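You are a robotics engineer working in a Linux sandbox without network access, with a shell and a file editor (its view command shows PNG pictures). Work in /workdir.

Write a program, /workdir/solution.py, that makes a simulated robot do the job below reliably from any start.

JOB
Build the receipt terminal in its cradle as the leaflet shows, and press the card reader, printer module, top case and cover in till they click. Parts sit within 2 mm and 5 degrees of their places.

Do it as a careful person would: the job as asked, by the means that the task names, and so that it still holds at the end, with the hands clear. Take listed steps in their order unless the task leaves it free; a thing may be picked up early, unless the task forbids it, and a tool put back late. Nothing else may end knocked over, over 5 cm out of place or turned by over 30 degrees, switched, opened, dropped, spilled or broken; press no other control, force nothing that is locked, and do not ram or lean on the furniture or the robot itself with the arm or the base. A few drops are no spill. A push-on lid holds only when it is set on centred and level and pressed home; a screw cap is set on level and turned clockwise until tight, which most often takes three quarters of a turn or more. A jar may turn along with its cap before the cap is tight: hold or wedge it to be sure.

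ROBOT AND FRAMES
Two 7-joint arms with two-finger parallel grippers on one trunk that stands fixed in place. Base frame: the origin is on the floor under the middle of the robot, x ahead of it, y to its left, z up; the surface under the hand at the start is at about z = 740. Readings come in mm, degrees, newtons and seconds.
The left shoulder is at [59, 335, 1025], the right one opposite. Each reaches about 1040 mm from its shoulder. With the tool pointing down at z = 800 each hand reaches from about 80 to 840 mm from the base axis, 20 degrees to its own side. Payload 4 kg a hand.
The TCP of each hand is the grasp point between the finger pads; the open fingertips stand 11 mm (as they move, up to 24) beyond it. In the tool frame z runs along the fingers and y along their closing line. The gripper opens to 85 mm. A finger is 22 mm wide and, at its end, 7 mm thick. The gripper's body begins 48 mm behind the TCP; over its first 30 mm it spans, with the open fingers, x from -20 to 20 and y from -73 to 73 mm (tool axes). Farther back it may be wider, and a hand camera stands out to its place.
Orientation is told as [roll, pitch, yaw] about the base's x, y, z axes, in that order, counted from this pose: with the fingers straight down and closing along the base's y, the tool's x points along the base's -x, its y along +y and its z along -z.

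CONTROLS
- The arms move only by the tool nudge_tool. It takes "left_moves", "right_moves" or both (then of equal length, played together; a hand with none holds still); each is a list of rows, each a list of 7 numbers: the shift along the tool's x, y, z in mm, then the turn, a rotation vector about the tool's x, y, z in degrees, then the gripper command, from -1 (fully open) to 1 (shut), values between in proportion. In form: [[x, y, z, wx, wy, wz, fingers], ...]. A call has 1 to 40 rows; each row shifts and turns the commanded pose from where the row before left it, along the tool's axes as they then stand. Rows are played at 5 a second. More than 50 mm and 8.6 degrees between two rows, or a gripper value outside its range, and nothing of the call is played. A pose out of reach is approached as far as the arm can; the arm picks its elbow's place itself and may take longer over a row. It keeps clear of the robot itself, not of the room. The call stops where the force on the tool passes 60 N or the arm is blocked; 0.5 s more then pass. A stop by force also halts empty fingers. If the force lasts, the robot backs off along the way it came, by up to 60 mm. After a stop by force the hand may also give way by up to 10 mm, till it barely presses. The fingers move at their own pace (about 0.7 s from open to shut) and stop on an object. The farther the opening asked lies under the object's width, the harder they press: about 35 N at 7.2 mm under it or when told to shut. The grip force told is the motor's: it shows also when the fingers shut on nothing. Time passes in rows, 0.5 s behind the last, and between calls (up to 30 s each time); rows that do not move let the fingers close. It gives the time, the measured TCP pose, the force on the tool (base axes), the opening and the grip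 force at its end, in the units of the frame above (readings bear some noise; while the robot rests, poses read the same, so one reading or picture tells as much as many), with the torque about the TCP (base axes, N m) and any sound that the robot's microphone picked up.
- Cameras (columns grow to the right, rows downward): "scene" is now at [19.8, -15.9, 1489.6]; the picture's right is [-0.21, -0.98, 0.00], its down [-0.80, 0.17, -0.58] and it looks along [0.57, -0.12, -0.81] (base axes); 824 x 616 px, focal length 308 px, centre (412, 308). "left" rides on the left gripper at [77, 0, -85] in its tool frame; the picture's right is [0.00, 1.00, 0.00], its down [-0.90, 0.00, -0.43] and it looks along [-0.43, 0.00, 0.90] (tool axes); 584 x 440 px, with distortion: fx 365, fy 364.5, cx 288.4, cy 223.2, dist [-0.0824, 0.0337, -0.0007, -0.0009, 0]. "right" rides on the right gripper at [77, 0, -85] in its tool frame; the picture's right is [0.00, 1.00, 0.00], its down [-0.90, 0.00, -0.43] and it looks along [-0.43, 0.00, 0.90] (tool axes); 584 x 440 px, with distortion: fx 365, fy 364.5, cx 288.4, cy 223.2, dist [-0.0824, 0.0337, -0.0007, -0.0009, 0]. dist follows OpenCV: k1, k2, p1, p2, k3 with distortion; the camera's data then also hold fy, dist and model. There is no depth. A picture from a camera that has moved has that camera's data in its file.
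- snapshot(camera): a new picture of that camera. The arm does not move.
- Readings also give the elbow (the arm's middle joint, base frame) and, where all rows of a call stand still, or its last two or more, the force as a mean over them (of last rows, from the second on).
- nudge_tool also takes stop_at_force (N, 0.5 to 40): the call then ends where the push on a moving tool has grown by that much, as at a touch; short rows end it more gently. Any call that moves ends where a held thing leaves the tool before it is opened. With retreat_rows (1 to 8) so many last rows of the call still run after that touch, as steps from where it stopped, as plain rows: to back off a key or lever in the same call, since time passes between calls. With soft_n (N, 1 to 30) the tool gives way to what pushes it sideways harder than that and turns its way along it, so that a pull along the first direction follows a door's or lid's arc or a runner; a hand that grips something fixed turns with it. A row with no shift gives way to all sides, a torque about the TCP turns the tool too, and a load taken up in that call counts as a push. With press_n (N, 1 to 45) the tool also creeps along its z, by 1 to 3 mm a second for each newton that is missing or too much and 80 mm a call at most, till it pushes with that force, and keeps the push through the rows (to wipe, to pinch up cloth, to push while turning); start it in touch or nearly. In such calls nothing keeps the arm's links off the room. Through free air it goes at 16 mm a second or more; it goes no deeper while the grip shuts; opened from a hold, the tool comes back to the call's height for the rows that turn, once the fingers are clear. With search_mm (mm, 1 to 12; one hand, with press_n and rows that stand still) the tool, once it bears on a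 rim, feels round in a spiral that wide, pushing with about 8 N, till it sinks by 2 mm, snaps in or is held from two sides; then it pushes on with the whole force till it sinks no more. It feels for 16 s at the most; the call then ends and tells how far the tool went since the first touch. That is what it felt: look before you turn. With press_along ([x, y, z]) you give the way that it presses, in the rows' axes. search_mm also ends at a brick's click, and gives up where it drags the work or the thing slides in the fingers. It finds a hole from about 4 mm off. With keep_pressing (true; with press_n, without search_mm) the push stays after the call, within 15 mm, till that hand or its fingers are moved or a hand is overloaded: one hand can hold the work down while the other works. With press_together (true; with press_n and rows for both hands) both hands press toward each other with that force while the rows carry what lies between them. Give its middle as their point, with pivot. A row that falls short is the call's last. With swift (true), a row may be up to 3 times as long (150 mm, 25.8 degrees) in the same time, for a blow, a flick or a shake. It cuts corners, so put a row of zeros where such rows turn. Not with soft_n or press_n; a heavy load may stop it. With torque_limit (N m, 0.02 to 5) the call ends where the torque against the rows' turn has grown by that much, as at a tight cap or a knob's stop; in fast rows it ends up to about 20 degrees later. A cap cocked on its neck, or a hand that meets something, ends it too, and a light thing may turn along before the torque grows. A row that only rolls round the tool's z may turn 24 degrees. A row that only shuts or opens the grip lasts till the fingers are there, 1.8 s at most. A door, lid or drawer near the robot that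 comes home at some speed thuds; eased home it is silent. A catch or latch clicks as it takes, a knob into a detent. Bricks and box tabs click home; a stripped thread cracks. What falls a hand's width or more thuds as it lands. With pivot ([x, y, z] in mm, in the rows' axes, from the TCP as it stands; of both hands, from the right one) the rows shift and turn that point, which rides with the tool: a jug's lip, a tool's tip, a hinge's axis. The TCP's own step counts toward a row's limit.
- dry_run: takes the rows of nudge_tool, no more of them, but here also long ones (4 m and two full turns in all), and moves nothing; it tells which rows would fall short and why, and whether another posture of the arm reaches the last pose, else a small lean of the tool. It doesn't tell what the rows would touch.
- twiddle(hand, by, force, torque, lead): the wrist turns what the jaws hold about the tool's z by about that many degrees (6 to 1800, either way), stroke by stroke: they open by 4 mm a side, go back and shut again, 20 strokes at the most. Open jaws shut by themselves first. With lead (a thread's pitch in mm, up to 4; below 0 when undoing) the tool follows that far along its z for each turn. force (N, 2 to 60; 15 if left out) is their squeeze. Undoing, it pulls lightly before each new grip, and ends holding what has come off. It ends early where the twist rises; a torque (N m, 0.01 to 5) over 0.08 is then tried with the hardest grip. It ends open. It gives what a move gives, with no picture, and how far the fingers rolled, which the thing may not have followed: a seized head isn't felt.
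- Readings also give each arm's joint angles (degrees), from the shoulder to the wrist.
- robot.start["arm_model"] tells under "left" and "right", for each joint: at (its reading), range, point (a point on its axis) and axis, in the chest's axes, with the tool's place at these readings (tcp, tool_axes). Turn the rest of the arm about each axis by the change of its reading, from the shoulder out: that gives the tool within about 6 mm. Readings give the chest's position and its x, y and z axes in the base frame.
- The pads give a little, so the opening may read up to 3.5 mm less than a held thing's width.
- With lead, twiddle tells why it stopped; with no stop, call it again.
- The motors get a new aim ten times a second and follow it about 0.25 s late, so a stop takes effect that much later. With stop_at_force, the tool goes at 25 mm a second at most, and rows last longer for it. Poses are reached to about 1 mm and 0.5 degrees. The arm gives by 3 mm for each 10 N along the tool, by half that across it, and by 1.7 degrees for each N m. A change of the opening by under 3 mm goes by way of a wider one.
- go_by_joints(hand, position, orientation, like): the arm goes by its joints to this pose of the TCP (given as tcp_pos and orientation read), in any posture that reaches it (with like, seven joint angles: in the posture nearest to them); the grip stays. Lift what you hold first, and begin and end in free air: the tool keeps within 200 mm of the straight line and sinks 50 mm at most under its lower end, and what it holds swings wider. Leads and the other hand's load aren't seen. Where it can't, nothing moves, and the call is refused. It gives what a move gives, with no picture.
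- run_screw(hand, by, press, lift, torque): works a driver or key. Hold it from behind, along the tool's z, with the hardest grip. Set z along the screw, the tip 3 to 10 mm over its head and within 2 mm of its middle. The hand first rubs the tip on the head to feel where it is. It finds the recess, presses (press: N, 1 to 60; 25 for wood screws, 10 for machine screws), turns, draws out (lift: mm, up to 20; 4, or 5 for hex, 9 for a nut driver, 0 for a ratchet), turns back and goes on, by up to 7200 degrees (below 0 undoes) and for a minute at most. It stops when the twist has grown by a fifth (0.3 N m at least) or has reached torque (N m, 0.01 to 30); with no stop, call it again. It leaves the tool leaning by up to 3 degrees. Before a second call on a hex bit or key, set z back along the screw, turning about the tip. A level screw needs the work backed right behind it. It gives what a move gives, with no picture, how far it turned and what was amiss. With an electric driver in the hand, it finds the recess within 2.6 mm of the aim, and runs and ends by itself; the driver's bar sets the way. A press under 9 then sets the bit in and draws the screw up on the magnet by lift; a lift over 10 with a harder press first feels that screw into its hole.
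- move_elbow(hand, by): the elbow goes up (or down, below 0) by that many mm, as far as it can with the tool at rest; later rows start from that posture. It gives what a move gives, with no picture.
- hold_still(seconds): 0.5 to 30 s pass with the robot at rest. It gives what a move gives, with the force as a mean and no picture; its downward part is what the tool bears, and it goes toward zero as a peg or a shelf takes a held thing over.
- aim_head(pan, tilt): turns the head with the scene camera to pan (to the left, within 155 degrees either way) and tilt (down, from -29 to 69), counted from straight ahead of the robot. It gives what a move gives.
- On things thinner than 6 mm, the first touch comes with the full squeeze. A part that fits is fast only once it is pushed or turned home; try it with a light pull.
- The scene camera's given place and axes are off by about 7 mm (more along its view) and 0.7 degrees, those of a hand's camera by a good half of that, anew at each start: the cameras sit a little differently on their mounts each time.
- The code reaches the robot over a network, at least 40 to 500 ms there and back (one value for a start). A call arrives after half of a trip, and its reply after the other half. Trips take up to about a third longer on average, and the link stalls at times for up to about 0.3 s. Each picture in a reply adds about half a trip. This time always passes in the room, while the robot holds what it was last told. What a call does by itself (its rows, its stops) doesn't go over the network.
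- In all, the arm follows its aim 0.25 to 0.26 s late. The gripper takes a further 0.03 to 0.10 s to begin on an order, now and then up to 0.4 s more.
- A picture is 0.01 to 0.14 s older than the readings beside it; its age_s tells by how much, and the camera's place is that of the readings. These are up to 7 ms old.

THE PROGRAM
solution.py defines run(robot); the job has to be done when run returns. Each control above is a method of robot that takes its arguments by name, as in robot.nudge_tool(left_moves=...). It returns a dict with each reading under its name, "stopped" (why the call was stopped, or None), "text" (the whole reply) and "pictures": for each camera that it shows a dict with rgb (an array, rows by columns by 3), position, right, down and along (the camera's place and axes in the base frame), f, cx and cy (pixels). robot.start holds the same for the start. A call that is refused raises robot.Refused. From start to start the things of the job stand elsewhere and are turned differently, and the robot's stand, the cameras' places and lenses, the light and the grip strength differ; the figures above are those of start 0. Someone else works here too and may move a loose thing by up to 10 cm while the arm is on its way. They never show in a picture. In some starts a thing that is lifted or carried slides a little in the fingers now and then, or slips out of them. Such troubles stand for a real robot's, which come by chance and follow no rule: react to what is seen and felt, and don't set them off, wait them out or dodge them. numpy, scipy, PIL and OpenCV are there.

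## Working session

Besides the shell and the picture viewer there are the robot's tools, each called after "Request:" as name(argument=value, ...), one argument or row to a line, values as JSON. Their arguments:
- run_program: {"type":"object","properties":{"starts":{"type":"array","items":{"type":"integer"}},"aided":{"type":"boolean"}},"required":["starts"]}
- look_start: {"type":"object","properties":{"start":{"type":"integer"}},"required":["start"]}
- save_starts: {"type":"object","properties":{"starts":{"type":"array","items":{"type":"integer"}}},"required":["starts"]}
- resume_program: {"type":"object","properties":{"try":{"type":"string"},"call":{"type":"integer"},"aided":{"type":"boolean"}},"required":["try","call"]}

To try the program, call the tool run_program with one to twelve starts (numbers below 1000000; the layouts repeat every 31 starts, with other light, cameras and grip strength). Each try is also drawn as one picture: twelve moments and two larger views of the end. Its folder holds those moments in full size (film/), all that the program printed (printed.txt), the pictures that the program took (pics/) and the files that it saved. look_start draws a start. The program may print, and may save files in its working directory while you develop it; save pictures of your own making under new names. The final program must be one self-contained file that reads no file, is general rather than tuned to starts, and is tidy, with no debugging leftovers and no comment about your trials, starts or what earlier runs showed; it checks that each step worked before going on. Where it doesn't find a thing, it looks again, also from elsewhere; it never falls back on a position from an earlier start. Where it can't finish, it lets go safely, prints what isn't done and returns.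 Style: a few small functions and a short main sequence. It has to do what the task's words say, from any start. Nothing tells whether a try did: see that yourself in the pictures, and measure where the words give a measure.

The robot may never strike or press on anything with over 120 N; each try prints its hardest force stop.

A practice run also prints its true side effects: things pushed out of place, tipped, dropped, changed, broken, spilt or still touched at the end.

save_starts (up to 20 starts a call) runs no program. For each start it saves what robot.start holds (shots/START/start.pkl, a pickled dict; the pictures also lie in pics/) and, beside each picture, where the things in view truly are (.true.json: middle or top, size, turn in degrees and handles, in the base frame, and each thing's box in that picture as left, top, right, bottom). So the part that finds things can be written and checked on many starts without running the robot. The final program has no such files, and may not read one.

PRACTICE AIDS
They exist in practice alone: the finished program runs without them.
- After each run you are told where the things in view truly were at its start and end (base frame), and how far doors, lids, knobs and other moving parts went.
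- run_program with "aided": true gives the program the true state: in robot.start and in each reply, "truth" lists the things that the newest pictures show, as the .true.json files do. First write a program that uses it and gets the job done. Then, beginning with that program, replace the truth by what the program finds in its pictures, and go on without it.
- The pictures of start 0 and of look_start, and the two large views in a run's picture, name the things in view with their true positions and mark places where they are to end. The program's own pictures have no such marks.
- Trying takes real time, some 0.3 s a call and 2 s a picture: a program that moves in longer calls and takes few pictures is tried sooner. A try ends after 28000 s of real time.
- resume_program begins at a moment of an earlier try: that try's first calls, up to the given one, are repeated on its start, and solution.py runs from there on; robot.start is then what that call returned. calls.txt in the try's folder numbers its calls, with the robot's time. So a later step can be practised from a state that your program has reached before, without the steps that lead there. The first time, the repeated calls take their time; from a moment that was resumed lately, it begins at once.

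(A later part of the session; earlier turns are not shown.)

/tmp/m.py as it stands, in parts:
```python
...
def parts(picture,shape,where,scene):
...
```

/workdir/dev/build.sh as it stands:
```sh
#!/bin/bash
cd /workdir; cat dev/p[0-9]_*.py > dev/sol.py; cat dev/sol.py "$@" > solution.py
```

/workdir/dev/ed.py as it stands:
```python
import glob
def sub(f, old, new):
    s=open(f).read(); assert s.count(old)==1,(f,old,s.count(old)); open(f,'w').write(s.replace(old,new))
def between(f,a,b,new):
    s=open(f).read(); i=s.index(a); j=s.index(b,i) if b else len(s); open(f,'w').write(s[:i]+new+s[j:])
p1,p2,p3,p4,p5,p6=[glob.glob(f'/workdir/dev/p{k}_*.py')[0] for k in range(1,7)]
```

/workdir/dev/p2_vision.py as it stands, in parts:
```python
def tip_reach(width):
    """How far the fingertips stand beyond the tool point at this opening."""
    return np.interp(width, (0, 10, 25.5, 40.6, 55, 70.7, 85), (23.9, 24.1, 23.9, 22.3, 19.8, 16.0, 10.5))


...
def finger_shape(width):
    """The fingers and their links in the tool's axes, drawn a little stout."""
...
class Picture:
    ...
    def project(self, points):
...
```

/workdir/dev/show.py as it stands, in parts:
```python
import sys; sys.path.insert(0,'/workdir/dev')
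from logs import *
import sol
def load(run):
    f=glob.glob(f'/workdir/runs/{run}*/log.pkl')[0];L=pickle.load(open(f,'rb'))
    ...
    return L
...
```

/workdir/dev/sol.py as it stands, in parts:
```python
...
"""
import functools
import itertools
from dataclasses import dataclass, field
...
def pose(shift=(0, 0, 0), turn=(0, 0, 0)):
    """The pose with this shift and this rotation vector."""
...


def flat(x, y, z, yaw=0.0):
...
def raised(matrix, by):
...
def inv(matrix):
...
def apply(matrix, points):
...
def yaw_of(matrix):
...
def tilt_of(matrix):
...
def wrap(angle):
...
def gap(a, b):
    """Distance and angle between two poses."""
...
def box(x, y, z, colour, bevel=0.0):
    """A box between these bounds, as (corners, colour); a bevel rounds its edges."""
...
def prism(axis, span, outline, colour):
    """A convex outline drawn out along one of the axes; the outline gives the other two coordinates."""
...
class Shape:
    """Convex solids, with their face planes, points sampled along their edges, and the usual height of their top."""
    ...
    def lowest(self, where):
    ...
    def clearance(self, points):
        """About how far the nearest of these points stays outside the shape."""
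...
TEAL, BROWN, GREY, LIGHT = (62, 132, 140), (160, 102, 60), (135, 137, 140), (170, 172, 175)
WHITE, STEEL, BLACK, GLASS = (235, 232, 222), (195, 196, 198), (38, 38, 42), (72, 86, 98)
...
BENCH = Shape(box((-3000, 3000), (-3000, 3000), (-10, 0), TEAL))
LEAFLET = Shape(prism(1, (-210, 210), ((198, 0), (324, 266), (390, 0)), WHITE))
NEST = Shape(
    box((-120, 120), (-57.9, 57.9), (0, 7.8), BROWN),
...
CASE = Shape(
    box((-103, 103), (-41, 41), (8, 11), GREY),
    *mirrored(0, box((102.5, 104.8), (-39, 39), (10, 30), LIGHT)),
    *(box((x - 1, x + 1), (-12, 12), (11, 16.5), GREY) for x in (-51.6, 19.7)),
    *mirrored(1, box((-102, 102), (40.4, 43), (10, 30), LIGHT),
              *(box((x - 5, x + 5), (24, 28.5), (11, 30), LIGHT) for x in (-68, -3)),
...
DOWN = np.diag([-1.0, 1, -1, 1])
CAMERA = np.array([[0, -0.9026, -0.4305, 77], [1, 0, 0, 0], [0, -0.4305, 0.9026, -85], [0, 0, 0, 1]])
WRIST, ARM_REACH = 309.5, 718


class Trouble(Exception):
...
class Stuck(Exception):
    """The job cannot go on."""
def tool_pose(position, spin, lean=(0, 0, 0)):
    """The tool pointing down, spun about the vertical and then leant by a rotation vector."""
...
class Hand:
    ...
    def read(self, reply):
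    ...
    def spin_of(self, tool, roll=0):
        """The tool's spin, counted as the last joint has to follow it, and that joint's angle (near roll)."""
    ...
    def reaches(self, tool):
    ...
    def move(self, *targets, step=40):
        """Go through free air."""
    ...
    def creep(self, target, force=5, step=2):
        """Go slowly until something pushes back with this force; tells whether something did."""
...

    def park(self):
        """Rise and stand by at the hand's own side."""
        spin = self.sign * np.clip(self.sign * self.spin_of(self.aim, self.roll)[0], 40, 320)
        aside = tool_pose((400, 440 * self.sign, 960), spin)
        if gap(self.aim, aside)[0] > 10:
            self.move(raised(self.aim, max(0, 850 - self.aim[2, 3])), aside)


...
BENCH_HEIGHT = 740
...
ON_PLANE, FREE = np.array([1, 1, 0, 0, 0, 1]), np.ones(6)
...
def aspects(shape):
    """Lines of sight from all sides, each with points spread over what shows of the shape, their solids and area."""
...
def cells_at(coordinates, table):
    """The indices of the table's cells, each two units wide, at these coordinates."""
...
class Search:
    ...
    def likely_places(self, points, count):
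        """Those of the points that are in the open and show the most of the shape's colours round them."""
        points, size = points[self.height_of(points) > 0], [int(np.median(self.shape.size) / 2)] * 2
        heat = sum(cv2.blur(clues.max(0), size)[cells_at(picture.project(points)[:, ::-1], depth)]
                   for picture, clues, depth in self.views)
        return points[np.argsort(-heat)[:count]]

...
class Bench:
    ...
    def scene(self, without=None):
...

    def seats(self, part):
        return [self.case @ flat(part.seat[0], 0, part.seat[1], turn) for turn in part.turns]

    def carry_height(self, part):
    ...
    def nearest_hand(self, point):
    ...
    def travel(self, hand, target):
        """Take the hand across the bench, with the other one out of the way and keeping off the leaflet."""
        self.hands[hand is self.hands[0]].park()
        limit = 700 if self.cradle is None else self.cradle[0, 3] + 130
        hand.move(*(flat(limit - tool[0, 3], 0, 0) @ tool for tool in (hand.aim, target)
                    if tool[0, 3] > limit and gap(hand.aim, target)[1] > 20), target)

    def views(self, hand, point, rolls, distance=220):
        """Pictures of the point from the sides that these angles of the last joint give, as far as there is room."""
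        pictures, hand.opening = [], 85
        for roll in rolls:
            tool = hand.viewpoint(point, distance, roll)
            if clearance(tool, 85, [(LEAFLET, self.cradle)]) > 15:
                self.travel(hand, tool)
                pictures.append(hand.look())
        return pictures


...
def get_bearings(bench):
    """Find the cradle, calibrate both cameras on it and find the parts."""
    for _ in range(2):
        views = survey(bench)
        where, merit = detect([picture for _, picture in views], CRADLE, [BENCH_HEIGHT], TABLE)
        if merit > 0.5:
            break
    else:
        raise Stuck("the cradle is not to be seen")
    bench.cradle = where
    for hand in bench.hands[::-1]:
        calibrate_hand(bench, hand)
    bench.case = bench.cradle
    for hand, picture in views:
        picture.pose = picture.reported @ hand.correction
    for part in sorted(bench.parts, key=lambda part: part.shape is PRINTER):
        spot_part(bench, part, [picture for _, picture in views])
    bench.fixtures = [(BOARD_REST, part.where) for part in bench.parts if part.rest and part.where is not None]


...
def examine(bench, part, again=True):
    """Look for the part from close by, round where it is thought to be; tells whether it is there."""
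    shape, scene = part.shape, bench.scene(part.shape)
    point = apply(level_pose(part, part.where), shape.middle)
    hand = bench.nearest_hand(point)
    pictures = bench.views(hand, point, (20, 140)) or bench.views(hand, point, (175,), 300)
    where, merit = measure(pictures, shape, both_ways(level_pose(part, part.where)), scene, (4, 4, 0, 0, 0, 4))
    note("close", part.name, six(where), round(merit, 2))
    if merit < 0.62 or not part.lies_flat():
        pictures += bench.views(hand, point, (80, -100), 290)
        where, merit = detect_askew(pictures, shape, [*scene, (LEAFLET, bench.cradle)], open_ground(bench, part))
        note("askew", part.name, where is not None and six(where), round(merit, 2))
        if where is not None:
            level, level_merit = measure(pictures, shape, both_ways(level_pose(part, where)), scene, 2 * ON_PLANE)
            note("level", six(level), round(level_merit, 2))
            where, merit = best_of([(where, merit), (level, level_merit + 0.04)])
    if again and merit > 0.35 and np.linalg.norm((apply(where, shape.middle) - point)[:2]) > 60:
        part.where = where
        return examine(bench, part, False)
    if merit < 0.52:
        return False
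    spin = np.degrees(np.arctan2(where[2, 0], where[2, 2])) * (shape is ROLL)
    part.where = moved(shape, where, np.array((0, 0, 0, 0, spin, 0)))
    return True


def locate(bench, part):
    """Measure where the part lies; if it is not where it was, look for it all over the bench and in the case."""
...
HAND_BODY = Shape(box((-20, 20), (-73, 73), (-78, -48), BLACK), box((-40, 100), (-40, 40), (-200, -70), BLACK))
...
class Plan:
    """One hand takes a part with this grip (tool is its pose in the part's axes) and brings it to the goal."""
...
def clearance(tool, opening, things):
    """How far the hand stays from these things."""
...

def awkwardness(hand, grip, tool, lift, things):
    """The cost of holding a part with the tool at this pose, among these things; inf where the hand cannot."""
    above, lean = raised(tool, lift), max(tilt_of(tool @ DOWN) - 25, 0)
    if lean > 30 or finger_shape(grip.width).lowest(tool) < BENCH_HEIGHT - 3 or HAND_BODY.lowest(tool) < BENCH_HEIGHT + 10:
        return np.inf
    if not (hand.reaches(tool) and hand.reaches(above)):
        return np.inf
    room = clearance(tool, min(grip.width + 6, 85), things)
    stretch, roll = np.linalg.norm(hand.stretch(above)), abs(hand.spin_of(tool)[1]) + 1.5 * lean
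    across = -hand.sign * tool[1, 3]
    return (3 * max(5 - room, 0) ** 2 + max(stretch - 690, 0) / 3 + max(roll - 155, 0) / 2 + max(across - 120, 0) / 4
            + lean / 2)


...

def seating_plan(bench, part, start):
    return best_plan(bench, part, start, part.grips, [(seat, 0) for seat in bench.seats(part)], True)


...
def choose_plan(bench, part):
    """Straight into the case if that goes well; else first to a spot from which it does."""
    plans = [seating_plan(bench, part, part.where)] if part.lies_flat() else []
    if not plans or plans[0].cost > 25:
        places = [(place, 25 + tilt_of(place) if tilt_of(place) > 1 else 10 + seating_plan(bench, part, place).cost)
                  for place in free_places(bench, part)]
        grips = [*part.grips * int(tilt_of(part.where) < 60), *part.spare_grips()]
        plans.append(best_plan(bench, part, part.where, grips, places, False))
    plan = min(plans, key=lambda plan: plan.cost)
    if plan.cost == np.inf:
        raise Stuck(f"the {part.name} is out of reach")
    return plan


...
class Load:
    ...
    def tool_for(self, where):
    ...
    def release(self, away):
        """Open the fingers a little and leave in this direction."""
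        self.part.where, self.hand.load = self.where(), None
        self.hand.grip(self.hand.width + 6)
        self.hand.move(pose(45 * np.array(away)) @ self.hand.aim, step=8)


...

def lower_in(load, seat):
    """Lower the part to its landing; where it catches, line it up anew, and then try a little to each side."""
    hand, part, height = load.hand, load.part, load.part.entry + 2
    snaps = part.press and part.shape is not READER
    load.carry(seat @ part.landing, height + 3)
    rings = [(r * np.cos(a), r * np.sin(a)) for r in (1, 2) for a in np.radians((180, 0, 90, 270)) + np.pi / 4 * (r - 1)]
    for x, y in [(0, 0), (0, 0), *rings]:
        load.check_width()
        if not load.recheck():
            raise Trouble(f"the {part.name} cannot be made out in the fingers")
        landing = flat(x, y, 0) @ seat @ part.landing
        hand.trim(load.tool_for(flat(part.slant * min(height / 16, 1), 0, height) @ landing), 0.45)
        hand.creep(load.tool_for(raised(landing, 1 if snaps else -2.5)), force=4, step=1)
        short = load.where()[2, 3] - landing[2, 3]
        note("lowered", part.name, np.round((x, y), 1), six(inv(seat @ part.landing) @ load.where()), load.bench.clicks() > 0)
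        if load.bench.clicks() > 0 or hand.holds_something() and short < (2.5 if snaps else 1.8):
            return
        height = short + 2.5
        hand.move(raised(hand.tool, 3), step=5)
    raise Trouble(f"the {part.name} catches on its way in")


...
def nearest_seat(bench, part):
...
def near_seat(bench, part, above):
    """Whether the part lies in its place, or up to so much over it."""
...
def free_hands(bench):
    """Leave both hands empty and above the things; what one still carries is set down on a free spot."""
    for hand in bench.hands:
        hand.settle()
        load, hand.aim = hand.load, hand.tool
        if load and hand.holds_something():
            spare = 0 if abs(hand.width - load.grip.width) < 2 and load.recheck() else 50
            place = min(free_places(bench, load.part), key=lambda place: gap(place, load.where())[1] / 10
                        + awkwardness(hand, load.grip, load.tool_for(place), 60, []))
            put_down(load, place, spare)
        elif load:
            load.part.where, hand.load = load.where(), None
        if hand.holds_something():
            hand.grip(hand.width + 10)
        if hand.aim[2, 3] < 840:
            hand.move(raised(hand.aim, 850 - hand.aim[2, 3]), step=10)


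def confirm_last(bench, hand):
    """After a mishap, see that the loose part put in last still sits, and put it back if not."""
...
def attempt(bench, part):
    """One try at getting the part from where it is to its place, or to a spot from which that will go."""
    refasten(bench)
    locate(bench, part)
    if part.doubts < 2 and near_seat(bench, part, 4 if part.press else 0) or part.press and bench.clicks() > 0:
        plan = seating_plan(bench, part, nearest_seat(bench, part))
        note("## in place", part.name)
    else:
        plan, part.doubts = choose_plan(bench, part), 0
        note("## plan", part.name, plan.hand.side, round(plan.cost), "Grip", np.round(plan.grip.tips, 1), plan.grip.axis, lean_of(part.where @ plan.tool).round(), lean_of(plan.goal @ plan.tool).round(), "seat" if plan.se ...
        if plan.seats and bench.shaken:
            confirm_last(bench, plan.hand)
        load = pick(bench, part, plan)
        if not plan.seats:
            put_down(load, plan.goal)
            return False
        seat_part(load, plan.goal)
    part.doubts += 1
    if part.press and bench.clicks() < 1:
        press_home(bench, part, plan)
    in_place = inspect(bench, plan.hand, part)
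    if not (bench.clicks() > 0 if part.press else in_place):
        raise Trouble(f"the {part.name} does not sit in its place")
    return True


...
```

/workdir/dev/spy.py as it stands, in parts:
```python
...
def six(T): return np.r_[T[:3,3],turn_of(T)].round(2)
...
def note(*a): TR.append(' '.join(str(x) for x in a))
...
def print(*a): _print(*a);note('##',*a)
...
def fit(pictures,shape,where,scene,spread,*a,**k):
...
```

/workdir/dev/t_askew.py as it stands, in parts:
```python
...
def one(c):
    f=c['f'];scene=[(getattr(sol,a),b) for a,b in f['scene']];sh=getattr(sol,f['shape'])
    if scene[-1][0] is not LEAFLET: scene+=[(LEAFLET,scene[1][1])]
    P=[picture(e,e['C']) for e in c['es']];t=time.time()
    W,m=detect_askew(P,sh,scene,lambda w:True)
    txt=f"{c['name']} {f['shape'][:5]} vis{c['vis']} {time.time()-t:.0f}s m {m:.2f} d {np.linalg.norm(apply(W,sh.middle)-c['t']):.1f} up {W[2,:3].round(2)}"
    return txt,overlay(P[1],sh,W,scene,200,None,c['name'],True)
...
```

```bash
cd /workdir && PYTHONPATH=dev python - <<'P'
from ed import *
sub(p1,'import functools\n','import contextlib\nimport functools\n')
sub(p1,"LEAFLET = Shape(prism(1, (-210, 210), ((198, 0), (324, 266), (390, 0)), WHITE))",
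"LEAFLET = Shape(prism(1, (-210, 210), ((198, 0), (324, 266), (390, 0)), WHITE))\nWALL = Shape(box((393, 400), (-500, 500), (0, 300), LIGHT))")
sub(p3,"WRIST, ARM_REACH = 309.5, 718\n","WRIST, ARM_REACH = 309.5, 718\nPOSTURE = [-18, 12, 0, 109, 0, 58, 158]\n")
sub(p3,'''    def park(self):
''','''    def unwind(self):
        """Go by the joints to the hand's own side, into a posture that leaves every joint room to turn."""
        for x, y, z in ((400, 440, 980), (380, 340, 1050), (480, 400, 1000)):
            with contextlib.suppress(self.robot.Refused):
                self.read(self.robot.go_by_joints(hand=self.side, position=[x, y * self.sign, z],
                                                  orientation=[0, 0, 40 * self.sign], like=POSTURE))
                self.aim = self.tool
                return

    def park(self):
''')
sub(p4,'''        heat = sum(cv2.blur(clues.max(0), size)[cells_at(picture.project(points)[:, ::-1], depth)]
                   for picture, clues, depth in self.views)
''','''        shares = np.bincount(aspects(self.shape)[2].ravel(), minlength=len(self.shape.solids))
        heat = sum(cv2.blur(np.log(np.average(np.exp(clues), 0, shares)), size)
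                   [cells_at(picture.project(points)[:, ::-1], depth)] for picture, clues, depth in self.views)
''')
sub(p5,'''    def seats(self, part):
''','''    def backdrop(self):
        return [(LEAFLET, self.cradle), (WALL, self.cradle)]

    def seats(self, part):
''')
sub(p5,'''        hand.move(*(flat(limit - tool[0, 3], 0, 0) @ tool for tool in (hand.aim, target)
                    if tool[0, 3] > limit and gap(hand.aim, target)[1] > 20), target)
''','''        far = gap(hand.aim, target)[1] > 20 or abs(hand.aim[1, 3] - target[1, 3]) > 80
        hand.move(*(flat(limit - tool[0, 3], 0, 0) @ tool for tool in (hand.aim, target) if far and tool[0, 3] > limit),
                  target)
''')
sub(p5,"clearance(tool, 85, [(LEAFLET, self.cradle)]) > 15","clearance(tool, 85, self.backdrop()) > 15")
sub(p5,"[*scene, (LEAFLET, bench.cradle)]","scene + bench.backdrop()")
sub(p5,'''    """Find the cradle, calibrate both cameras on it and find the parts."""
''','''    """Find the cradle, calibrate both cameras on it and find the parts."""
    for hand in bench.hands:
        hand.unwind()
''')
between(p5,'def awkwardness','def seating_plan','''def awkwardness(bench, hand, width, tool, lift, things=()):
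    """The cost of holding a part with the tool at this pose, among these things; inf where the hand cannot."""
    above, lean = raised(tool, lift), max(tilt_of(tool @ DOWN) - 25, 0)
    if lean > 30 or finger_shape(width).lowest(tool) < BENCH_HEIGHT - 3 or HAND_BODY.lowest(tool) < BENCH_HEIGHT + 10:
        return np.inf
    opening = min(width + 6, 85)
    if not (hand.reaches(tool) and hand.reaches(above)) or clearance(tool, opening, bench.backdrop()) < 6:
        return np.inf
    stretch, roll = np.linalg.norm(hand.stretch(above)), abs(hand.spin_of(tool)[1]) + 1.5 * lean
    room, across = clearance(tool, opening, things), -hand.sign * tool[1, 3]
    return (3 * max(5 - room, 0) ** 2 + max(stretch - 690, 0) / 3 + max(roll - 155, 0) / 2 + max(across - 120, 0) / 4
            + lean / 2)


def best_plan(bench, part, start, grips, goals, seats):
    """The best way to take the part in one of these grips from start to one of the goals, given as (pose, cost)."""
    best = Plan(np.inf, None, None, None, None, seats)
    height, things = bench.carry_height(part), bench.scene(part.shape)[1:]
    for share, grip, hand, flip in itertools.product(sorted(range(-6, 7), key=abs), grips, bench.hands, (1, -1)):
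        tool = grip.tool(flip, share * grip.lean / 6)
        cost = grip.cost + 3 * abs(share) + 10 * part.missed.count(grip) ** 2
        if cost + min(extra for _, extra in goals) < best.cost:
            cost += awkwardness(bench, hand, grip.width, start @ tool, height - part.shape.lowest(start), things)
        for goal, extra in goals:
            if cost + extra < best.cost:
                end, near = (goal @ part.landing, ()) if seats else (goal, things)
                extra += awkwardness(bench, hand, grip.width, end @ tool, height - part.shape.lowest(end), near)
                best = min(best, Plan(cost + extra, hand, grip, tool, goal, seats), key=lambda plan: plan.cost)
    return best


''')
sub(p5,'''    plan = min(plans, key=lambda plan: plan.cost)
    if plan.cost == np.inf:
        raise Stuck(f"the {part.name} is out of reach")
    return plan
''','''    return min(plans, key=lambda plan: plan.cost)
''')
sub(p6,'''        """Open the fingers a little and leave in this direction."""
        self.part.where, self.hand.load = self.where(), None
        self.hand.grip(self.hand.width + 6)
        self.hand.move(pose(45 * np.array(away)) @ self.hand.aim, step=8)
''','''        """Open the fingers as far as there is room, so that they catch on nothing, and leave in this direction."""
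        hand, things = self.hand, self.bench.scene(self.part.shape)[1:]
        self.part.where, hand.load = self.where(), None
        play = max((6, 3.5), key=lambda play: min(clearance(hand.tool, round(hand.width + play), things), 1))
        hand.grip(hand.width + play)
        hand.move(pose(45 * np.array(away)) @ hand.aim, step=8)
''')
sub(p6,'''def lower_in(''','''def draw_near(bench, part):
    """Where no grip fits, set the shut fingertips on the part and slide it toward the robot."""
    shape, things = part.shape, bench.scene(part.shape)[1:]
    top = np.r_[apply(part.where, shape.middle)[:2], apply(part.where, shape.corners)[:, 2].max()]
    hand, leans = bench.nearest_hand(top), itertools.product((0, -15, 15, -30, 30), range(0, -50, -9), [0])
    tools = [tool_pose(top, spin, lean) @ flat(0, 0, -tip_reach(0)) for lean in leans for spin in range(0, 360, 20)]
    costs = [awkwardness(bench, hand, 0, tool, 50, things) + tilt_of(tool @ DOWN) / 4 for tool in tools]
    if min(costs) == np.inf:
        raise Stuck(f"the {part.name} is out of reach")

    def room(shift):
        return min(other.clearance(apply(inv(where) @ pose(share * shift) @ part.where, shape.points))
                   for other, where in things + bench.backdrop() for share in (0.3, 0.65, 1))

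    shift = max((np.array((-70, y, 0)) for y in (0, -25, 25, -60, 60)), key=lambda shift: min(room(shift), 25))
    tool, hand.opening = tools[np.argmin(costs)], 0
    bench.travel(hand, raised(tool, 50))
    hand.creep(raised(tool, BENCH_HEIGHT + 6 - top[2]), force=3)
    hand.creep(raised(pose(shift) @ hand.aim, -3), force=20, step=4)
    hand.move(raised(hand.aim, 50), step=10)
    part.where = pose(shift) @ part.where


def lower_in(''')
sub(p6,"awkwardness(hand, load.grip, load.tool_for(place), 60, []))","awkwardness(bench, hand, load.grip.width, load.tool_for(place), 60))")
sub(p6,'''        plan, part.doubts = choose_plan(bench, part), 0
''','''        plan, part.doubts = choose_plan(bench, part), 0
        if plan.cost == np.inf:
            note("## draw near", part.name)
            draw_near(bench, part)
            return False
''')
P
sed -i 's/if scene\[-1\]\[0\] is not LEAFLET: scene+=\[(LEAFLET,scene\[1\]\[1\])\]/scene=[s for s in scene if s[0] not in(LEAFLET,WALL)]+[(LEAFLET,scene[1][1]),(WALL,scene[1][1])]/' dev/t_askew.py
bash dev/build.sh dev/spy.py; head -8 dev/viz.py
python - <<'P'
import sys; sys.path.insert(0,'/workdir/dev')
from show import *
C=pickle.load(open('/workdir/dev/askew_cases.pkl','rb'))
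L=load('022_start69');f=L['askew'][0]
C.append(dict(name='22.69:0',f=f,es=[{a:b for a,b in L['pics'][j].items() if a!='truth'} for j in f['pics']],t=np.array([885,280,756.]),vis=3))
pickle.dump(C,open('/workdir/dev/askew_cases.pkl','wb'))
P
time python dev/t_askew.py
```

```text
import sys; sys.path.insert(0,'/workdir/dev')
from sol import *
import pickle
def overlay(pic,shape,where,scene,size=440,half=None,text='',edges=True):
    c=pic.project(apply(where,shape.corners)); mid=(c.min(0)+c.max(0))/2
    half=half or max((c.max(0)-c.min(0)).max()/2+12,30)
    half=min(half,300); k=size/(2*half)
    M=np.array([[-k,0,size/2+k*mid[0]],[0,-k,size/2+k*mid[1]]])
14.11:0 READE vis4 25s m 0.85 d 0.5 up [0.01 0.01 1.  ]
14.11:1 BATTE vis4 25s m 0.70 d 0.5 up [ 0.05 -0.99  0.15]
14.11:2 BATTE vis1 16s m 0.25 d 366.3 up [ 0.71 -0.06  0.7 ]
14.11:4 BATTE vis0 20s m 0.21 d 443.5 up [-0.15 -0.63 -0.76]
14.6:0 READE vis4 25s m 0.82 d 0.9 up [0.01 0.   1.  ]
15.11:0 READE vis4 21s m 0.80 d 1.2 up [-0.34  0.92 -0.21]
15.18:0 READE vis4 23s m 0.88 d 1.0 up [0.1  0.2  0.97]
15.18:1 BATTE vis4 23s m 0.84 d 0.8 up [-0.12  0.01  0.99]
15.18:2 BATTE vis3 19s m 0.63 d 22.8 up [-0.37  0.18  0.91]
15.18:3 BOARD vis4 25s m 0.73 d 1.0 up [0.05 0.   1.  ]
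15.18:4 BOARD vis1 19s m 0.38 d 396.8 up [-0.   -0.63 -0.78]
15.18:5 BOARD vis4 24s m 0.73 d 1.1 up [0.05 0.   1.  ]
15.18:6 PRINT vis4 34s m 0.75 d 1.7 up [0.37 0.63 0.68]
15.18:7 KEYPA vis4 24s m 0.83 d 0.6 up [ 0.01 -0.1   0.99]
15.18:8 DISPL vis4 19s m 0.89 d 0.4 up [-0.01 -0.    1.  ]
15.18:9 DISPL vis4 19s m 0.87 d 0.3 up [-0.  0.  1.]
15.18:10 DISPL vis3 20s m 0.91 d 0.2 up [ 0.   -0.01  1.  ]
15.18:11 DISPL vis0 16s m 0.70 d 348.4 up [-0.01  0.   -1.  ]
15.6:0 READE vis4 26s m 0.67 d 3.9 up [-0.9   0.14  0.4 ]
15.6:1 BATTE vis4 20s m 0.82 d 0.8 up [-0.12 -0.02  0.99]
15.6:2 BOARD vis4 24s m 0.78 d 1.1 up [-0.01  0.26  0.97]
15.6:3 PRINT vis4 31s m 0.76 d 0.8 up [-0.2   0.    0.98]
15.6:4 KEYPA vis4 23s m 0.81 d 0.0 up [0.04 0.08 1.  ]
15.6:5 DISPL vis4 17s m 0.85 d 0.8 up [0.01 0.   1.  ]
15.6:6 DISPL vis4 22s m 0.82 d 0.9 up [0.01 0.1  1.  ]
15.6:7 DISPL vis4 16s m 0.83 d 0.3 up [ 0.01 -0.    1.  ]
15.6:8 DISPL vis4 16s m 0.85 d 0.8 up [ 0. -0.  1.]
15.6:9 TOP_C vis4 36s m 0.82 d 0.4 up [0.01 0.16 0.99]
15.6:10 TOP_C vis1 24s m 0.15 d 69.7 up [-0.8   0.54 -0.24]
15.6:11 ROLL vis4 20s m 0.91 d 0.8 up [-0.8   0.51  0.31]
15.6:12 ROLL vis4 17s m 0.89 d 0.8 up [ 0.82 -0.52 -0.25]
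15.9:0 READE vis4 16s m 0.57 d 0.8 up [-0.13  0.12 -0.98]
22.69:0 PRINT vis3 11s m 0.76 d 0.7 up [-0.01  0.    1.  ]
real	6m4.593s
user	10m41.639s
sys	1m6.324s
```

Request:
run_program(
  starts=[69,73,1019,65],
)

```text
start 69: the program ran to its end; ended at 899 s after 454 calls; force stops 0; side effects: none; picture: runs/024_start69/film.png
truly, at the start (base frame, mm): green battery middle [406.0, -89.0, 749.0], turned 37.0 degrees; main board middle [643.0, 130.0, 757.0], turned -83.0 degrees; keypad middle [677.0, -284.0, 746.0], turned -175.0 degrees; display middle [605.0, -139.0, 745.0], turned -78.0 degrees; small paper roll middle [515.0, 222.0, 755.0], turned 175.0 degrees; card reader middle [616.0, 257.0, 745.0], turned 44.0 degrees; terminal printer module middle [819.0, 282.0, 756.0], turned -103.0 degrees; top case middle [528.0, -305.0, 756.0], turned -166.0 degrees; printer cover middle [710.0, -152.0, 757.0], turned -4.0 degrees; bottom case middle [595.0, 10.0, 765.0], turned -90.0 degrees; module nest middle [555.0, -525.0, 750.0], turned -86.0 degrees; board rest middle [643.0, 130.0, 747.0], turned 5.0 degrees; pink display cloth middle [844.0, -312.0, 760.0]
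truly, at the end (base frame, mm): keypad middle [528.0, 10.0, 782.0], turned -90.0 degrees; display middle [592.0, 10.0, 781.0], turned 90.0 degrees; top case middle [560.0, 10.0, 786.0], turned -90.0 degrees; printer cover middle [665.0, 10.0, 788.0], turned -89.0 degrees; module nest middle [555.0, -525.0, 750.0], turned -86.0 degrees; bare printer module middle [678.0, -570.0, 756.0], turned 82.0 degrees; roll rest middle [700.0, 280.0, 744.0], turned 0.0 degrees; board rest middle [643.0, 130.0, 747.0], turned 5.0 degrees
Starting again: the display has slipped out.
Starting again: the cover has slipped out.
The terminal is built.

start 73: the program ran to its end; ended at 999 s after 441 calls; force stops 0; side effects: none; picture: runs/024_start73/film.png
truly, at the start (base frame, mm): green battery middle [727.0, 174.0, 749.0], turned -84.0 degrees; main board middle [468.0, 279.0, 757.0], turned -74.0 degrees; keypad middle [463.0, -78.0, 746.0], turned -15.0 degrees; display middle [399.0, 144.0, 745.0], turned -149.0 degrees; small paper roll middle [611.0, 358.0, 755.0], turned 171.0 degrees; card reader middle [597.0, -59.0, 745.0], turned 81.0 degrees; terminal printer module middle [635.0, 239.0, 756.0], turned -97.0 degrees; top case middle [387.0, -223.0, 756.0], turned 137.0 degrees; printer cover middle [701.0, -182.0, 757.0], turned 172.0 degrees; bottom case middle [595.0, 60.0, 765.0], turned -90.0 degrees; roll rest middle [700.0, 330.0, 744.0], turned 0.0 degrees
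truly, at the end (base frame, mm): keypad middle [527.0, 59.0, 782.0], turned -90.0 degrees; display middle [592.0, 59.0, 781.0], turned 90.0 degrees; small paper roll middle [673.0, 59.0, 770.0], turned 90.0 degrees; terminal printer module middle [664.0, 59.0, 767.0], turned -90.0 degrees; top case middle [559.0, 59.0, 786.0], turned -90.0 degrees; printer cover middle [664.0, 59.0, 788.0], turned -91.0 degrees; module nest middle [555.0, -475.0, 750.0], turned -86.0 degrees; board rest middle [468.0, 279.0, 747.0], turned 14.0 degrees; bare printer module middle [678.0, -520.0, 756.0], turned 82.0 degrees; roll rest middle [700.0, 330.0, 744.0], turned 0.0 degrees
Starting again: the display has slipped out.
The terminal is built.

start 1019: the program ran to its end; ended at 748 s after 421 calls; force stops 0; side effects: none; picture: runs/024_start1019/film.png
truly, at the start (base frame, mm): green battery middle [622.0, 276.0, 749.0], turned -125.0 degrees; main board middle [571.0, 166.0, 757.0], turned -79.0 degrees; keypad middle [368.0, 5.0, 746.0], turned 146.0 degrees; display middle [569.0, -177.0, 745.0], turned -124.0 degrees; small paper roll middle [402.0, 197.0, 755.0], turned 5.0 degrees; card reader middle [573.0, 81.0, 745.0], turned 31.0 degrees; terminal printer module middle [720.0, 95.0, 756.0], turned 5.0 degrees; top case middle [503.0, -329.0, 756.0], turned -104.0 degrees; printer cover middle [717.0, -158.0, 757.0], turned -126.0 degrees; bottom case middle [595.0, -40.0, 765.0], turned -90.0 degrees; board rest middle [571.0, 166.0, 747.0], turned 9.0 degrees; roll rest middle [700.0, 230.0, 744.0], turned 0.0 degrees; yellow display cloth middle [815.0, 415.0, 754.0]; terminal leaflet middle [889.0, -40.0, 873.0], turned -90.0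 degrees
truly, at the end (base frame, mm): keypad middle [528.0, -39.0, 782.0], turned -90.0 degrees; display middle [592.0, -39.0, 781.0], turned 90.0 degrees; small paper roll middle [674.0, -38.0, 770.0], turned 90.0 degrees; terminal printer module middle [665.0, -39.0, 767.0], turned -90.0 degrees; top case middle [560.0, -39.0, 786.0], turned -90.0 degrees; printer cover middle [665.0, -39.0, 788.0], turned -90.0 degrees; module nest middle [555.0, -575.0, 750.0], turned -86.0 degrees; board rest middle [571.0, 166.0, 747.0], turned 9.0 degrees; bare printer module middle [678.0, -620.0, 756.0], turned 82.0 degrees; roll rest middle [700.0, 230.0, 744.0], turned 0.0 degrees
The terminal is built.

start 65: the program ran to its end; ended at 686 s after 371 calls; force stops 0; side effects: none; picture: runs/024_start65/film.png
truly, at the start (base frame, mm): green battery middle [420.0, 70.0, 749.0], turned 24.0 degrees; main board middle [550.0, 89.0, 757.0], turned -84.0 degrees; keypad middle [379.0, -150.0, 746.0], turned 19.0 degrees; display middle [557.0, -235.0, 745.0], turned -75.0 degrees; small paper roll middle [716.0, 67.0, 755.0], turned 41.0 degrees; card reader middle [751.0, -184.0, 745.0], turned -22.0 degrees; terminal printer module middle [414.0, -47.0, 756.0], turned -126.0 degrees; top case middle [457.0, -357.0, 756.0], turned -103.0 degrees; printer cover middle [654.0, -322.0, 757.0], turned -101.0 degrees; bottom case middle [595.0, -90.0, 765.0], turned -90.0 degrees; module nest middle [555.0, -625.0, 750.0], turned -86.0 degrees; pink display cloth middle [845.0, -410.0, 759.0]; roll rest middle [700.0, 180.0, 744.0], turned 0.0 degrees
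truly, at the end (base frame, mm): keypad middle [527.0, -91.0, 782.0], turned -90.0 degrees; display middle [592.0, -91.0, 781.0], turned 90.0 degrees; small paper roll middle [673.0, -90.0, 770.0], turned 90.0 degrees; terminal printer module middle [664.0, -91.0, 767.0], turned -90.0 degrees; top case middle [559.0, -91.0, 786.0], turned -90.0 degrees; printer cover middle [665.0, -91.0, 788.0], turned -90.0 degrees; module nest middle [555.0, -625.0, 750.0], turned -86.0 degrees; bare printer module middle [678.0, -670.0, 756.0], turned 82.0 degrees; board rest middle [550.0, 89.0, 747.0], turned 4.0 degrees; bottom case middle [595.0, -91.0, 765.0], turned -90.0 degrees
The terminal is built.
```

```bash
cd /workdir && bash dev/sum.sh 024 | cut -c1-250; head -3 runs/024_start73/trace.txt runs/024_start1019/trace.txt | cut -c1-260; grep -h -A1 "lowered card" runs/024*/trace.txt | cut -c1-150
```

```text
== 024_start1019

card l0  L(-0.9,-0.3,0.0) F(0.3)! I(-0.1,0.0,0.5 t0.3 s0.92 c-0.2,0.3)
batte l0  L(0.2,-0.8,0.1) I(0.4,-0.6,0.4 t0.4 s0.87 c-0.0,0.2)
main l0  L(1.4,0.5,-0.2) I(0.2,0.3,0.1 t0.7 s0.76 c0.5,-0.6)
print l22 STAGE [1.5 0. 23. ] 1 [-8. -1. 0.] [-8. 0. 0.] [384.27 -139.56 740. 0. 0. 90. ] SLID(1.4,0.1,1.1,0.2,-3.6,0.0 s0.56)
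print r0  L(0.1,1.0,1.0) P! I(1.0,-0.1,1.1 t1.6 s0.64 c-0.5,-0.5)
keypa l0  L(-0.1,0.1,0.3) I(0.4,0.4,0.1 t0.0 s0.86 c-0.6,-0.3)
displ r0  L(0.3,0.2,0.5) I(-0.3,-0.1,0.8 t0.1 s0.91 c-0.4,-0.2)
top r0  L(1.0,0.1,3.8) L(-0.4,0.7,1.0) P! I(-0.4,0.5,0.6 t0.3 s0.86 c0.7,-0.1)
paper l8  L(1.8,0.2,1.1) I(-0.2,0.8,0.5 t0.3 s0.93 c0.6,0.4)
cover r3  L(1.2,0.4,1.1) P! I(0.1,0.2,0.2 t0.5 s0.92 c1.0,-0.2)
  ## The terminal is built.
== 024_start65

card r9  L(-0.5,-0.4,-0.2) F(0.0)! I(-0.3,-0.2,0.2 t0.8 s0.9 c-0.2,0.5)
batte l0  SLID(-0.3,0.3,0.3,1.4,0.5,0.2 s0.78) L(0.3,-0.8,0.0) I(0.1,-0.7,0.7 t0.6 s0.86 c-0.2,0.2)
main l0  L(0.5,-0.4,-0.6) I(-0.2,-0.6,0.6 t0.7 s0.75 c-0.5,0.2)
print r0  L(0.6,-0.1,1.4) P! I(0.8,-0.1,1.1 t1.0 s0.66 c-0.4,-0.1)
keypa r0  L(-0.4,0.0,0.5) I(-0.1,-0.2,0.4 t0.8 s0.89 c-0.2,-0.3)
displ r0  L(0.1,0.1,0.4) I(-0.4,-0.3,1.0 t0.3 s0.83 c-0.4,-0.5)
top r0  L(-0.4,-0.6,1.2) P! I(-0.3,0.1,0.3 t0.2 s0.87 c0.9,-0.4)
paper l12  L(-0.8,0.1,0.9) I(-0.1,0.5,0.9 t0.2 s0.87 c0.5,-0.1)
cover r0  L(-0.2,-0.1,0.9) P! I(0.1,0.1,0.2 t0.4 s0.92 c0.4,-0.9)
  ## The terminal is built.
== 024_start69

card l0  L(0.4,-0.2,-0.0) F(0.2)! I(-0.2,0.2,0.0 t0.5 s0.93 c0.3,-0.1)
batte l0  L(-0.6,-0.6,0.3) I(-0.2,-0.2,-0.1 t0.4 s0.81 c-0.7,-0.4)
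main l0  L(0.3,0.0,-0.4) I(-0.7,-0.0,0.3 t0.6 s0.71 c-0.8,-0.6)
print l12  SLID(-0.5,0.1,-0.5,-0.1,0.7,0.2 s0.46) L(-0.3,-0.5,1.7) P! I(0.4,0.0,0.5 t0.3 s0.55 c-0.7,-0.7)
keypa r0  L(0.4,0.3,4.7) SLID(-0.1,0.8,1.3,1.0,-0.6,0.4 s0.77) L(0.8,-0.1,0.1) I(0.5,-0.2,0.4 t0.5 s0.86 c-0.1,-0.1)
displ r0 
  ## Starting again: the display has slipped out. #0p59 ASKEW(594.9,-14.7,781.4,-5.5,5.6,137.5 m0.82) lv0.0
displ r35 STAGE [0.5 0. -0. ] 1 [-12. -9. 0.] [0. 9. -0.] [365.13 -9.96 740. 0. 0. 0. ] SLID(0.3,-0.1,-1.5,-0.0,-4.7,-0.1 s0.78)
displ l0  I(0.4,0.2,-0.0 t0.2 s0.76 c-0.1,-0.2) L(0.8,0.6,0.5) I(-0.1,0.5,0.2 t0.2 s0.83 c0.4,-0.5)
  close top case [527.87 -304.85 740. 0. 0. -76.42] 0.64
top r0  SLID(-0.6,-0.1,-5.3,-0.1,1.8,-0.2 s0.7) L(0.2,0.4,1.3) P! I(-0.6,0.3,0.7 t0.1 s0.84 c1.0,-0.7)
paper l4  L(0.4,0.1,1.3) I(0.0,-0.1,0.9 t0.1 s0.75 c0.7,-0.5)
cover r5 
  ## Starting again: the cover has slipped out. #1p93 ASKEW(665.6,9.6,771.6,-0.2,0.3,0.9 m0.86) lv0.0
  ## in place cover F(-0.7) P P! I(0.2,0.2,0.6 t1.1 s0.91 c0.7,-0.4)
  ## The terminal is built.
== 024_start73

card l0  SLID(-0.1,-0.1,-1.4,0.1,-0.3,0.1 s0.97) L(0.5,-0.6,0.1) F(0.3)! I(-0.2,0.0,0.6 t0.4 s0.91 c0.6,-0.1)
batte l0  L(-0.7,0.4,0.2) I(-0.5,0.1,0.1 t0.6 s0.91 c0.3,-0.1)
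main l0  SLID(0.3,-0.1,-6.9,-0.8,-0.7,0.1 s0.72) L(0.6,-1.0,-0.0) I(0.3,-0.6,0.0 t0.8 s0.76 c0.1,-0.5)
print l0  L(-0.5,-0.4,0.9) P! I(1.1,0.2,0.6 t1.8 s0.66 c-0.0,-0.6)
keypa l0  L(-0.5,0.0,0.5) I(-0.3,0.1,0.2 t0.7 s0.83 c-0.5,-0.7)
displ l0 
  ## Starting again: the display has slipped out. #0p59 ASKEW(438.2,117.7,744.2,-5.6,-4.1,95.3 m0.88) lv0.64
displ l19 STAGE [0. 0.5 -0. ] 0 [-1. -0. 0.] [6. -0. 0.] [364.83 0.04 740. 0. 0. 0. ]
displ l0  I(-0.4,0.1,-0.1 t0.6 s0.86 c-0.4,-0.6) L(0.6,0.4,0.3) I(0.0,0.1,0.3 t0.3 s0.85 c-0.2,-0.4)
  close top case [387.36 -223.41 740. -0. -0. -132.92] 0.64
top r0  L(2.0,0.3,3.4) L(0.5,-0.2,1.2) P! I(-0.4,0.5,0.6 t0.4 s0.85 c0.5,-0.9)
paper l0  L(0.7,0.2,0.5) I(-0.1,0.4,0.2 t0.3 s0.96 c0.4,-0.4)
cover r12  SLID(-1.0,-0.0,-0.2,-0.0,1.2,-0.1 s0.74) L(0.6,0.2,1.4) P! I(-0.3,-0.1,0.6 t0.8 s0.96 c0.0,-0.9)
  ## The terminal is built.
==> runs/024_start73/trace.txt <==
1 l go_by_joints hand=left positi=[400, 440, 980] orient=[0, 0, 40] like=[-18, 12, 0, 109, 0, 58, 158] 399.9 439.9 979.6 | -0.1 0.1 40.0 F -0.1 -0.1 0.3 w 85.3  
2 r go_by_joints hand=right positi=[400, -440, 980] orient=[0, 0, -40] like=[-18, 12, 0, 109, 0, 58, 158] 400.0 -440.7 979.5 | 0.1 0.1 -40.2 F -0.7 -1.0 0.1 w 85.1  
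3 r 2 399.3 -439.5 959.8 | -0.1 0.2 -40.1 F 0.2 0.8 0.3 w 85.1  

==> runs/024_start1019/trace.txt <==
1 l go_by_joints hand=left positi=[400, 440, 980] orient=[0, 0, 40] like=[-18, 12, 0, 109, 0, 58, 158] 399.9 439.7 979.7 | -0.1 -0.1 39.9 F -0.5 0.3 0.8 w 85.0  
2 r go_by_joints hand=right positi=[400, -440, 980] orient=[0, 0, -40] like=[-18, 12, 0, 109, 0, 58, 158] 399.1 -440.5 980.0 | 0.2 0.0 -39.9 F -0.1 0.1 0.6 w 85.0  
3 r 2 400.3 -437.9 960.3 | -0.3 -0.1 -39.9 F 0.9 0.7 -0.9 w 85.0  
lowered card reader [0 0] [-0.91 -0.28  0.01 -0.04  0.1   0.18] False
97 l 1 522.3 -39.2 781.1 | -12.1 -0.3 -89.8 F 2.2 -0.1 0.1 w 31.6  
--
lowered card reader [0 0] [-0.45 -0.42 -0.23  0.08  0.2  -0.02] False
97 r 1 522.8 -89.8 780.8 | -12.1 -0.1 -89.9 F 2.3 -0.1 -1.0 w 31.7  
--
lowered card reader [0 0] [ 0.42 -0.23 -0.04  0.22  0.2  -0.08] False
95 l 1 523.3 11.1 781.0 | -12.2 0.1 -90.1 F -1.4 0.9 4.1 w 31.3  
--
lowered card reader [0 0] [ 0.46 -0.55  0.12  0.13  0.12  0.26] False
98 l 1 523.7 58.5 782.0 | -12.8 0.2 -89.8 F -1.1 -0.1 -1.0 w 31.9  
```

```bash
cd /workdir && PYTHONPATH=dev python - <<'P'
from ed import *
between(p6,'def inspect(','def free_hands','''def ease_case_home(bench, hand):
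    """Feel both ends of the case; one that has ridden up on the cradle is slid inward and to each side till it drops."""
    for end in (-1, 1):
        rim = tool_pose(apply(bench.cradle, (108 * end, 0, 30 + tip_reach(0))), yaw_of(bench.cradle) - 90 * hand.sign)
        hand.opening = 0
        bench.travel(hand, raised(rim, 50))
        if hand.creep(raised(rim, 3), force=3):
            note("## case is up", end, six(inv(rim) @ hand.tool))
            for shift in ((-4 * end, 5, -3), (-4 * end, -10, 0)):
                hand.creep(pose(shift) @ hand.aim, force=15, step=1.5)
        hand.move(raised(hand.aim, 50), step=10)


def look_into_case(bench, hand, point):
    """Pictures of this point of the case, which is measured anew and, if need be, set back into the cradle."""
    for again in (False, True):
        pictures = bench.views(hand, point, (20, 140), 230)
        case, support = fit(pictures, CASE, bench.case, bench.scene(CASE), 0.6 * ON_PLANE)
        if support > 0.5 and gap(case, bench.cradle)[0] < 2.5:
            bench.case = case
        elif support and not again:
            ease_case_home(bench, hand)
            continue
        return pictures


def inspect(bench, hand, part):
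    """Tell whether the part sits in its place."""
    part.where = nearest_seat(bench, part)
    pictures = look_into_case(bench, hand, apply(part.where, (0, 0, part.shape.top)))
    seat = nearest_seat(bench, part)
    part.where, support = fit(pictures, part.shape, seat, bench.scene(part.shape), 1.5 * FREE)
    note("inspect", part.name, six(inv(seat) @ part.where), round(support, 2), "case", six(inv(bench.cradle) @ bench.case))
    return support > 0.4 and near_seat(bench, part, 0)


''')
between(p6,'def confirm_last(','def refasten','''def confirm_last(bench, hand):
    """After a mishap, see that the case and the loose part put in last still sit, and put them back if not."""
    bench.shaken, last = False, next((part for part in bench.parts[::-1] if part.seated), None)
    if last is None or last.press:
        look_into_case(bench, hand, apply(bench.case, (0, 0, 20)))
    elif not inspect(bench, hand, last):
        last.seated = False
        install(bench, last)


''')
P
cat > dev/x_draw.py <<'P'


# ======== development: slide far parts nearer, then lift the case onto the cradle's blocks now and then
_bear=get_bearings
def get_bearings(bench):
    global ARM_REACH
    _bear(bench)
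    for part in sorted(bench.parts,key=lambda p:-p.where[0,3])[:4]:
        if part.rest: continue
        locate(bench,part);W=part.where;hand=bench.nearest_hand(W[:3,3])
        ARM_REACH=min(718,np.linalg.norm(hand.stretch(tool_pose(W[:3,3]+(0,0,60),0)))-125)
        try: draw_near(bench,part)
        except Stuck as e: print(e);continue
        finally: ARM_REACH=718
        want=part.where;locate(bench,part)
        print('DRAWN',part.name,W[:2,3].round(),'want',(want-W)[:2,3].round(),'got',(part.where-W)[:3,3].round(),round(wrap(yaw_of(part.where)-yaw_of(W))),round(tilt_of(part.where)))
_install=install;LIFTS={'card reader':(-1,(-4,0),True),'battery':(-1,(0,5),False),'printer module':(1,(3,-3),True),'display':(1,(0,5),False)}
def install(bench,part):
    if part.name in LIFTS:
        end,shift,shaken=LIFTS.pop(part.name);hand=bench.nearest_hand(bench.cradle[:3,3])
        if part.name=='display': t=tool_pose(apply(bench.case,(60,41.7*hand.sign,24+tip_reach(0))),0);hand.opening=11;shift=(0,4*hand.sign);t=pose((0,1.5*hand.sign,0))@t
        else: t=tool_pose(apply(bench.case,(105*end,0,23+tip_reach(0))),-90*hand.sign);hand.opening=10
        if part.name=='display': t=tool_pose(apply(bench.case,(27,41.7*hand.sign,23+tip_reach(0))),0);t=pose((-8,0,0))@t;hand.opening=9
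        bench.travel(hand,raised(t,50));hand.creep(t,6);hand.grip(0)
        hand.creep(raised(hand.aim,15),20);hand.creep(pose((*shift,0))@hand.aim,20);hand.creep(raised(hand.aim,-6),3,1)
        print('LIFTED',part.name,six(inv(t)@hand.tool),hand.width)
        hand.grip(9);hand.move(raised(hand.aim,60),step=8);bench.shaken=shaken
    _install(bench,part)
P
bash dev/build.sh dev/spy.py dev/x_draw.py; python -c "import solution"
```

```text
(no output)
```

Request:
run_program(
  starts=[69,23],
)

```text
start 69: the program ran to its end; ended at 2493 s after 1094 calls; force stops 0; side effects: none; picture: runs/025_start69/film.png
truly, at the start (base frame, mm): green battery middle [406.0, -89.0, 749.0], turned 37.0 degrees; main board middle [643.0, 130.0, 757.0], turned -83.0 degrees; keypad middle [677.0, -284.0, 746.0], turned -175.0 degrees; display middle [605.0, -139.0, 745.0], turned -78.0 degrees; small paper roll middle [515.0, 222.0, 755.0], turned 175.0 degrees; card reader middle [616.0, 257.0, 745.0], turned 44.0 degrees; terminal printer module middle [819.0, 282.0, 756.0], turned -103.0 degrees; top case middle [528.0, -305.0, 756.0], turned -166.0 degrees; printer cover middle [710.0, -152.0, 757.0], turned -4.0 degrees; bottom case middle [595.0, 10.0, 765.0], turned -90.0 degrees; module nest middle [555.0, -525.0, 750.0], turned -86.0 degrees; board rest middle [643.0, 130.0, 747.0], turned 5.0 degrees; pink display cloth middle [844.0, -312.0, 760.0]
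truly, at the end (base frame, mm): main board middle [559.0, 9.0, 773.0], turned -90.0 degrees; keypad middle [558.0, 12.0, 786.0], turned -90.0 degrees; display middle [603.0, -140.0, 745.0], turned -78.0 degrees; small paper roll middle [515.0, 222.0, 755.0], turned 175.0 degrees; terminal printer module middle [669.0, 10.0, 769.0], turned -90.0 degrees; top case middle [528.0, -305.0, 756.0], turned -166.0 degrees; printer cover middle [710.0, -152.0, 757.0], turned -4.0 degrees; module nest middle [555.0, -525.0, 750.0], turned -86.0 degrees; bare printer module middle [678.0, -570.0, 756.0], turned 82.0 degrees; roll rest middle [700.0, 280.0, 744.0], turned 0.0 degrees; board rest middle [643.0, 130.0, 747.0], turned 5.0 degrees
DRAWN printer module [820. 282.] want [-70.  25.] got [83. -4.  0.] 43 0
DRAWN cover [ 710. -152.] want [-70.   0.] got [-0.  0.  0.] 0 0
DRAWN keypad [ 677. -283.] want [-70.  60.] got [ 0. -0.  0.] 0 0
LIFTED card reader [  1.1   -3.44 -11.5    0.    -0.3    0.1 ] 3.4
Starting again: the card reader catches on its way in.
LIFTED battery [  5.25  -0.37 -15.5   -0.     0.1    0.8 ] 3.2
Starting again: the battery catches on its way in.
LIFTED printer module [ -3.32   3.49 -14.2    0.1    0.2    0.4 ] 3.2
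Starting again: the main board has slipped out.
LIFTED display [ -1.23   5.88 -15.1   -0.3    0.2   -0.1 ] 3.1
Starting again: the display has slipped out.
Starting again: the left hand did not get to its place (None).
Starting again: the left hand did not get to its place (None).
Starting again: the left hand did not get to its place (None).
Starting again: the left hand did not get to its place (None).
Starting again: a part has come loose and does not click again.
Starting again: a part has come loose and does not click again.
Starting again: a part has come loose and does not click again.
Starting again: a part has come loose and does not click again.
Starting again: a part has come loose and does not click again.
Starting again: a part has come loose and does not click again.
Starting again: a part has come loose and does not click again.
Starting again: a part has come loose and does not click again.
Stopped: the keypad did not go in. Not done: keypad, display, top case, paper roll, cover.

start 23: the program ran to its end; ended at 1910 s after 967 calls; force stops 0; side effects: none; picture: runs/025_start23/film.png
truly, at the start (base frame, mm): green battery middle [809.0, 196.0, 749.0], turned -102.0 degrees; main board middle [565.0, 137.0, 757.0], turned -97.0 degrees; keypad middle [528.0, -214.0, 746.0], turned -35.0 degrees; display middle [395.0, -11.0, 745.0], turned -148.0 degrees; small paper roll middle [497.0, 47.0, 755.0], turned 58.0 degrees; card reader middle [709.0, 266.0, 745.0], turned -155.0 degrees; terminal printer module middle [691.0, 65.0, 756.0], turned 13.0 degrees; top case middle [515.0, -356.0, 756.0], turned 132.0 degrees; printer cover middle [701.0, -213.0, 757.0], turned 90.0 degrees; board rest middle [565.0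, 137.0, 747.0], turned -9.0 degrees; bottom case middle [595.0, -90.0, 765.0], turned -90.0 degrees; roll rest middle [700.0, 180.0, 744.0], turned 0.0 degrees; terminal leaflet middle [889.0, -90.0, 873.0], turned -90.0 degrees
truly, at the end (base frame, mm): green battery middle [583.0, -90.0, 765.0], turned -90.0 degrees; main board middle [344.0, 131.0, 743.0], turned -90.0 degrees; keypad middle [528.0, -214.0, 746.0], turned -35.0 degrees; display middle [395.0, -11.0, 745.0], turned -148.0 degrees; small paper roll middle [497.0, 47.0, 755.0], turned 58.0 degrees; card reader middle [521.0, -91.0, 757.0], turned -90.0 degrees; terminal printer module middle [637.0, 46.0, 756.0], turned 28.0 degrees; top case middle [515.0, -356.0, 756.0], turned 132.0 degrees; printer cover middle [701.0, -213.0, 757.0], turned 90.0 degrees; module nest middle [555.0, -625.0, 750.0], turned -86.0 degrees; board rest middle [565.0, 137.0, 747.0], turned -9.0 degrees; bare printer module middle [678.0, -670.0, 756.0], turned 82.0 degrees; bottom case middle [599.0, -91.0, 771.0], turned -90.0 degrees
DRAWN battery [809. 197.] want [-70.   0.] got [-0. -0.  0.] 0 0
DRAWN card reader [709. 267.] want [-70.   0.] got [-1. -0.  0.] -1 0
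DRAWN cover [ 701. -213.] want [-70. -25.] got [0. 0. 0.] 0 0
DRAWN printer module [691.  66.] want [-70. -25.] got [-54. -19.   0.] 15 0
LIFTED card reader [ -1.26   4.88 -12.2   -0.    -0.2   -0.3 ] 3.2
Starting again: the left hand did not get to its place (None).
Starting again: the card reader catches on its way in.
LIFTED battery [ -2.82   1.05 -10.3   -0.1   -0.3    0.7 ] 3.2
Starting again: the battery catches on its way in.
LIFTED printer module [  0.18  -1.52 -10.2    0.3    0.1   -0.  ] 3.3
Starting again: the main board catches on its way in.
Starting again: the left hand did not get to its place (None).
Starting again: the left hand did not get to its place (None).
Starting again: the left hand did not get to its place (None).
Starting again: the left hand did not get to its place (None).
Starting again: the left hand did not get to its place (None).
Starting again: the left hand did not get to its place (None).
Starting again: the left hand did not get to its place (None).
Starting again: the left hand did not get to its place (None).
Starting again: the left hand did not get to its place (None).
Starting again: the left hand did not get to its place (None).
Stopped: the main board did not go in. Not done: main board, printer module, keypad, display, top case, paper roll, cover.
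```

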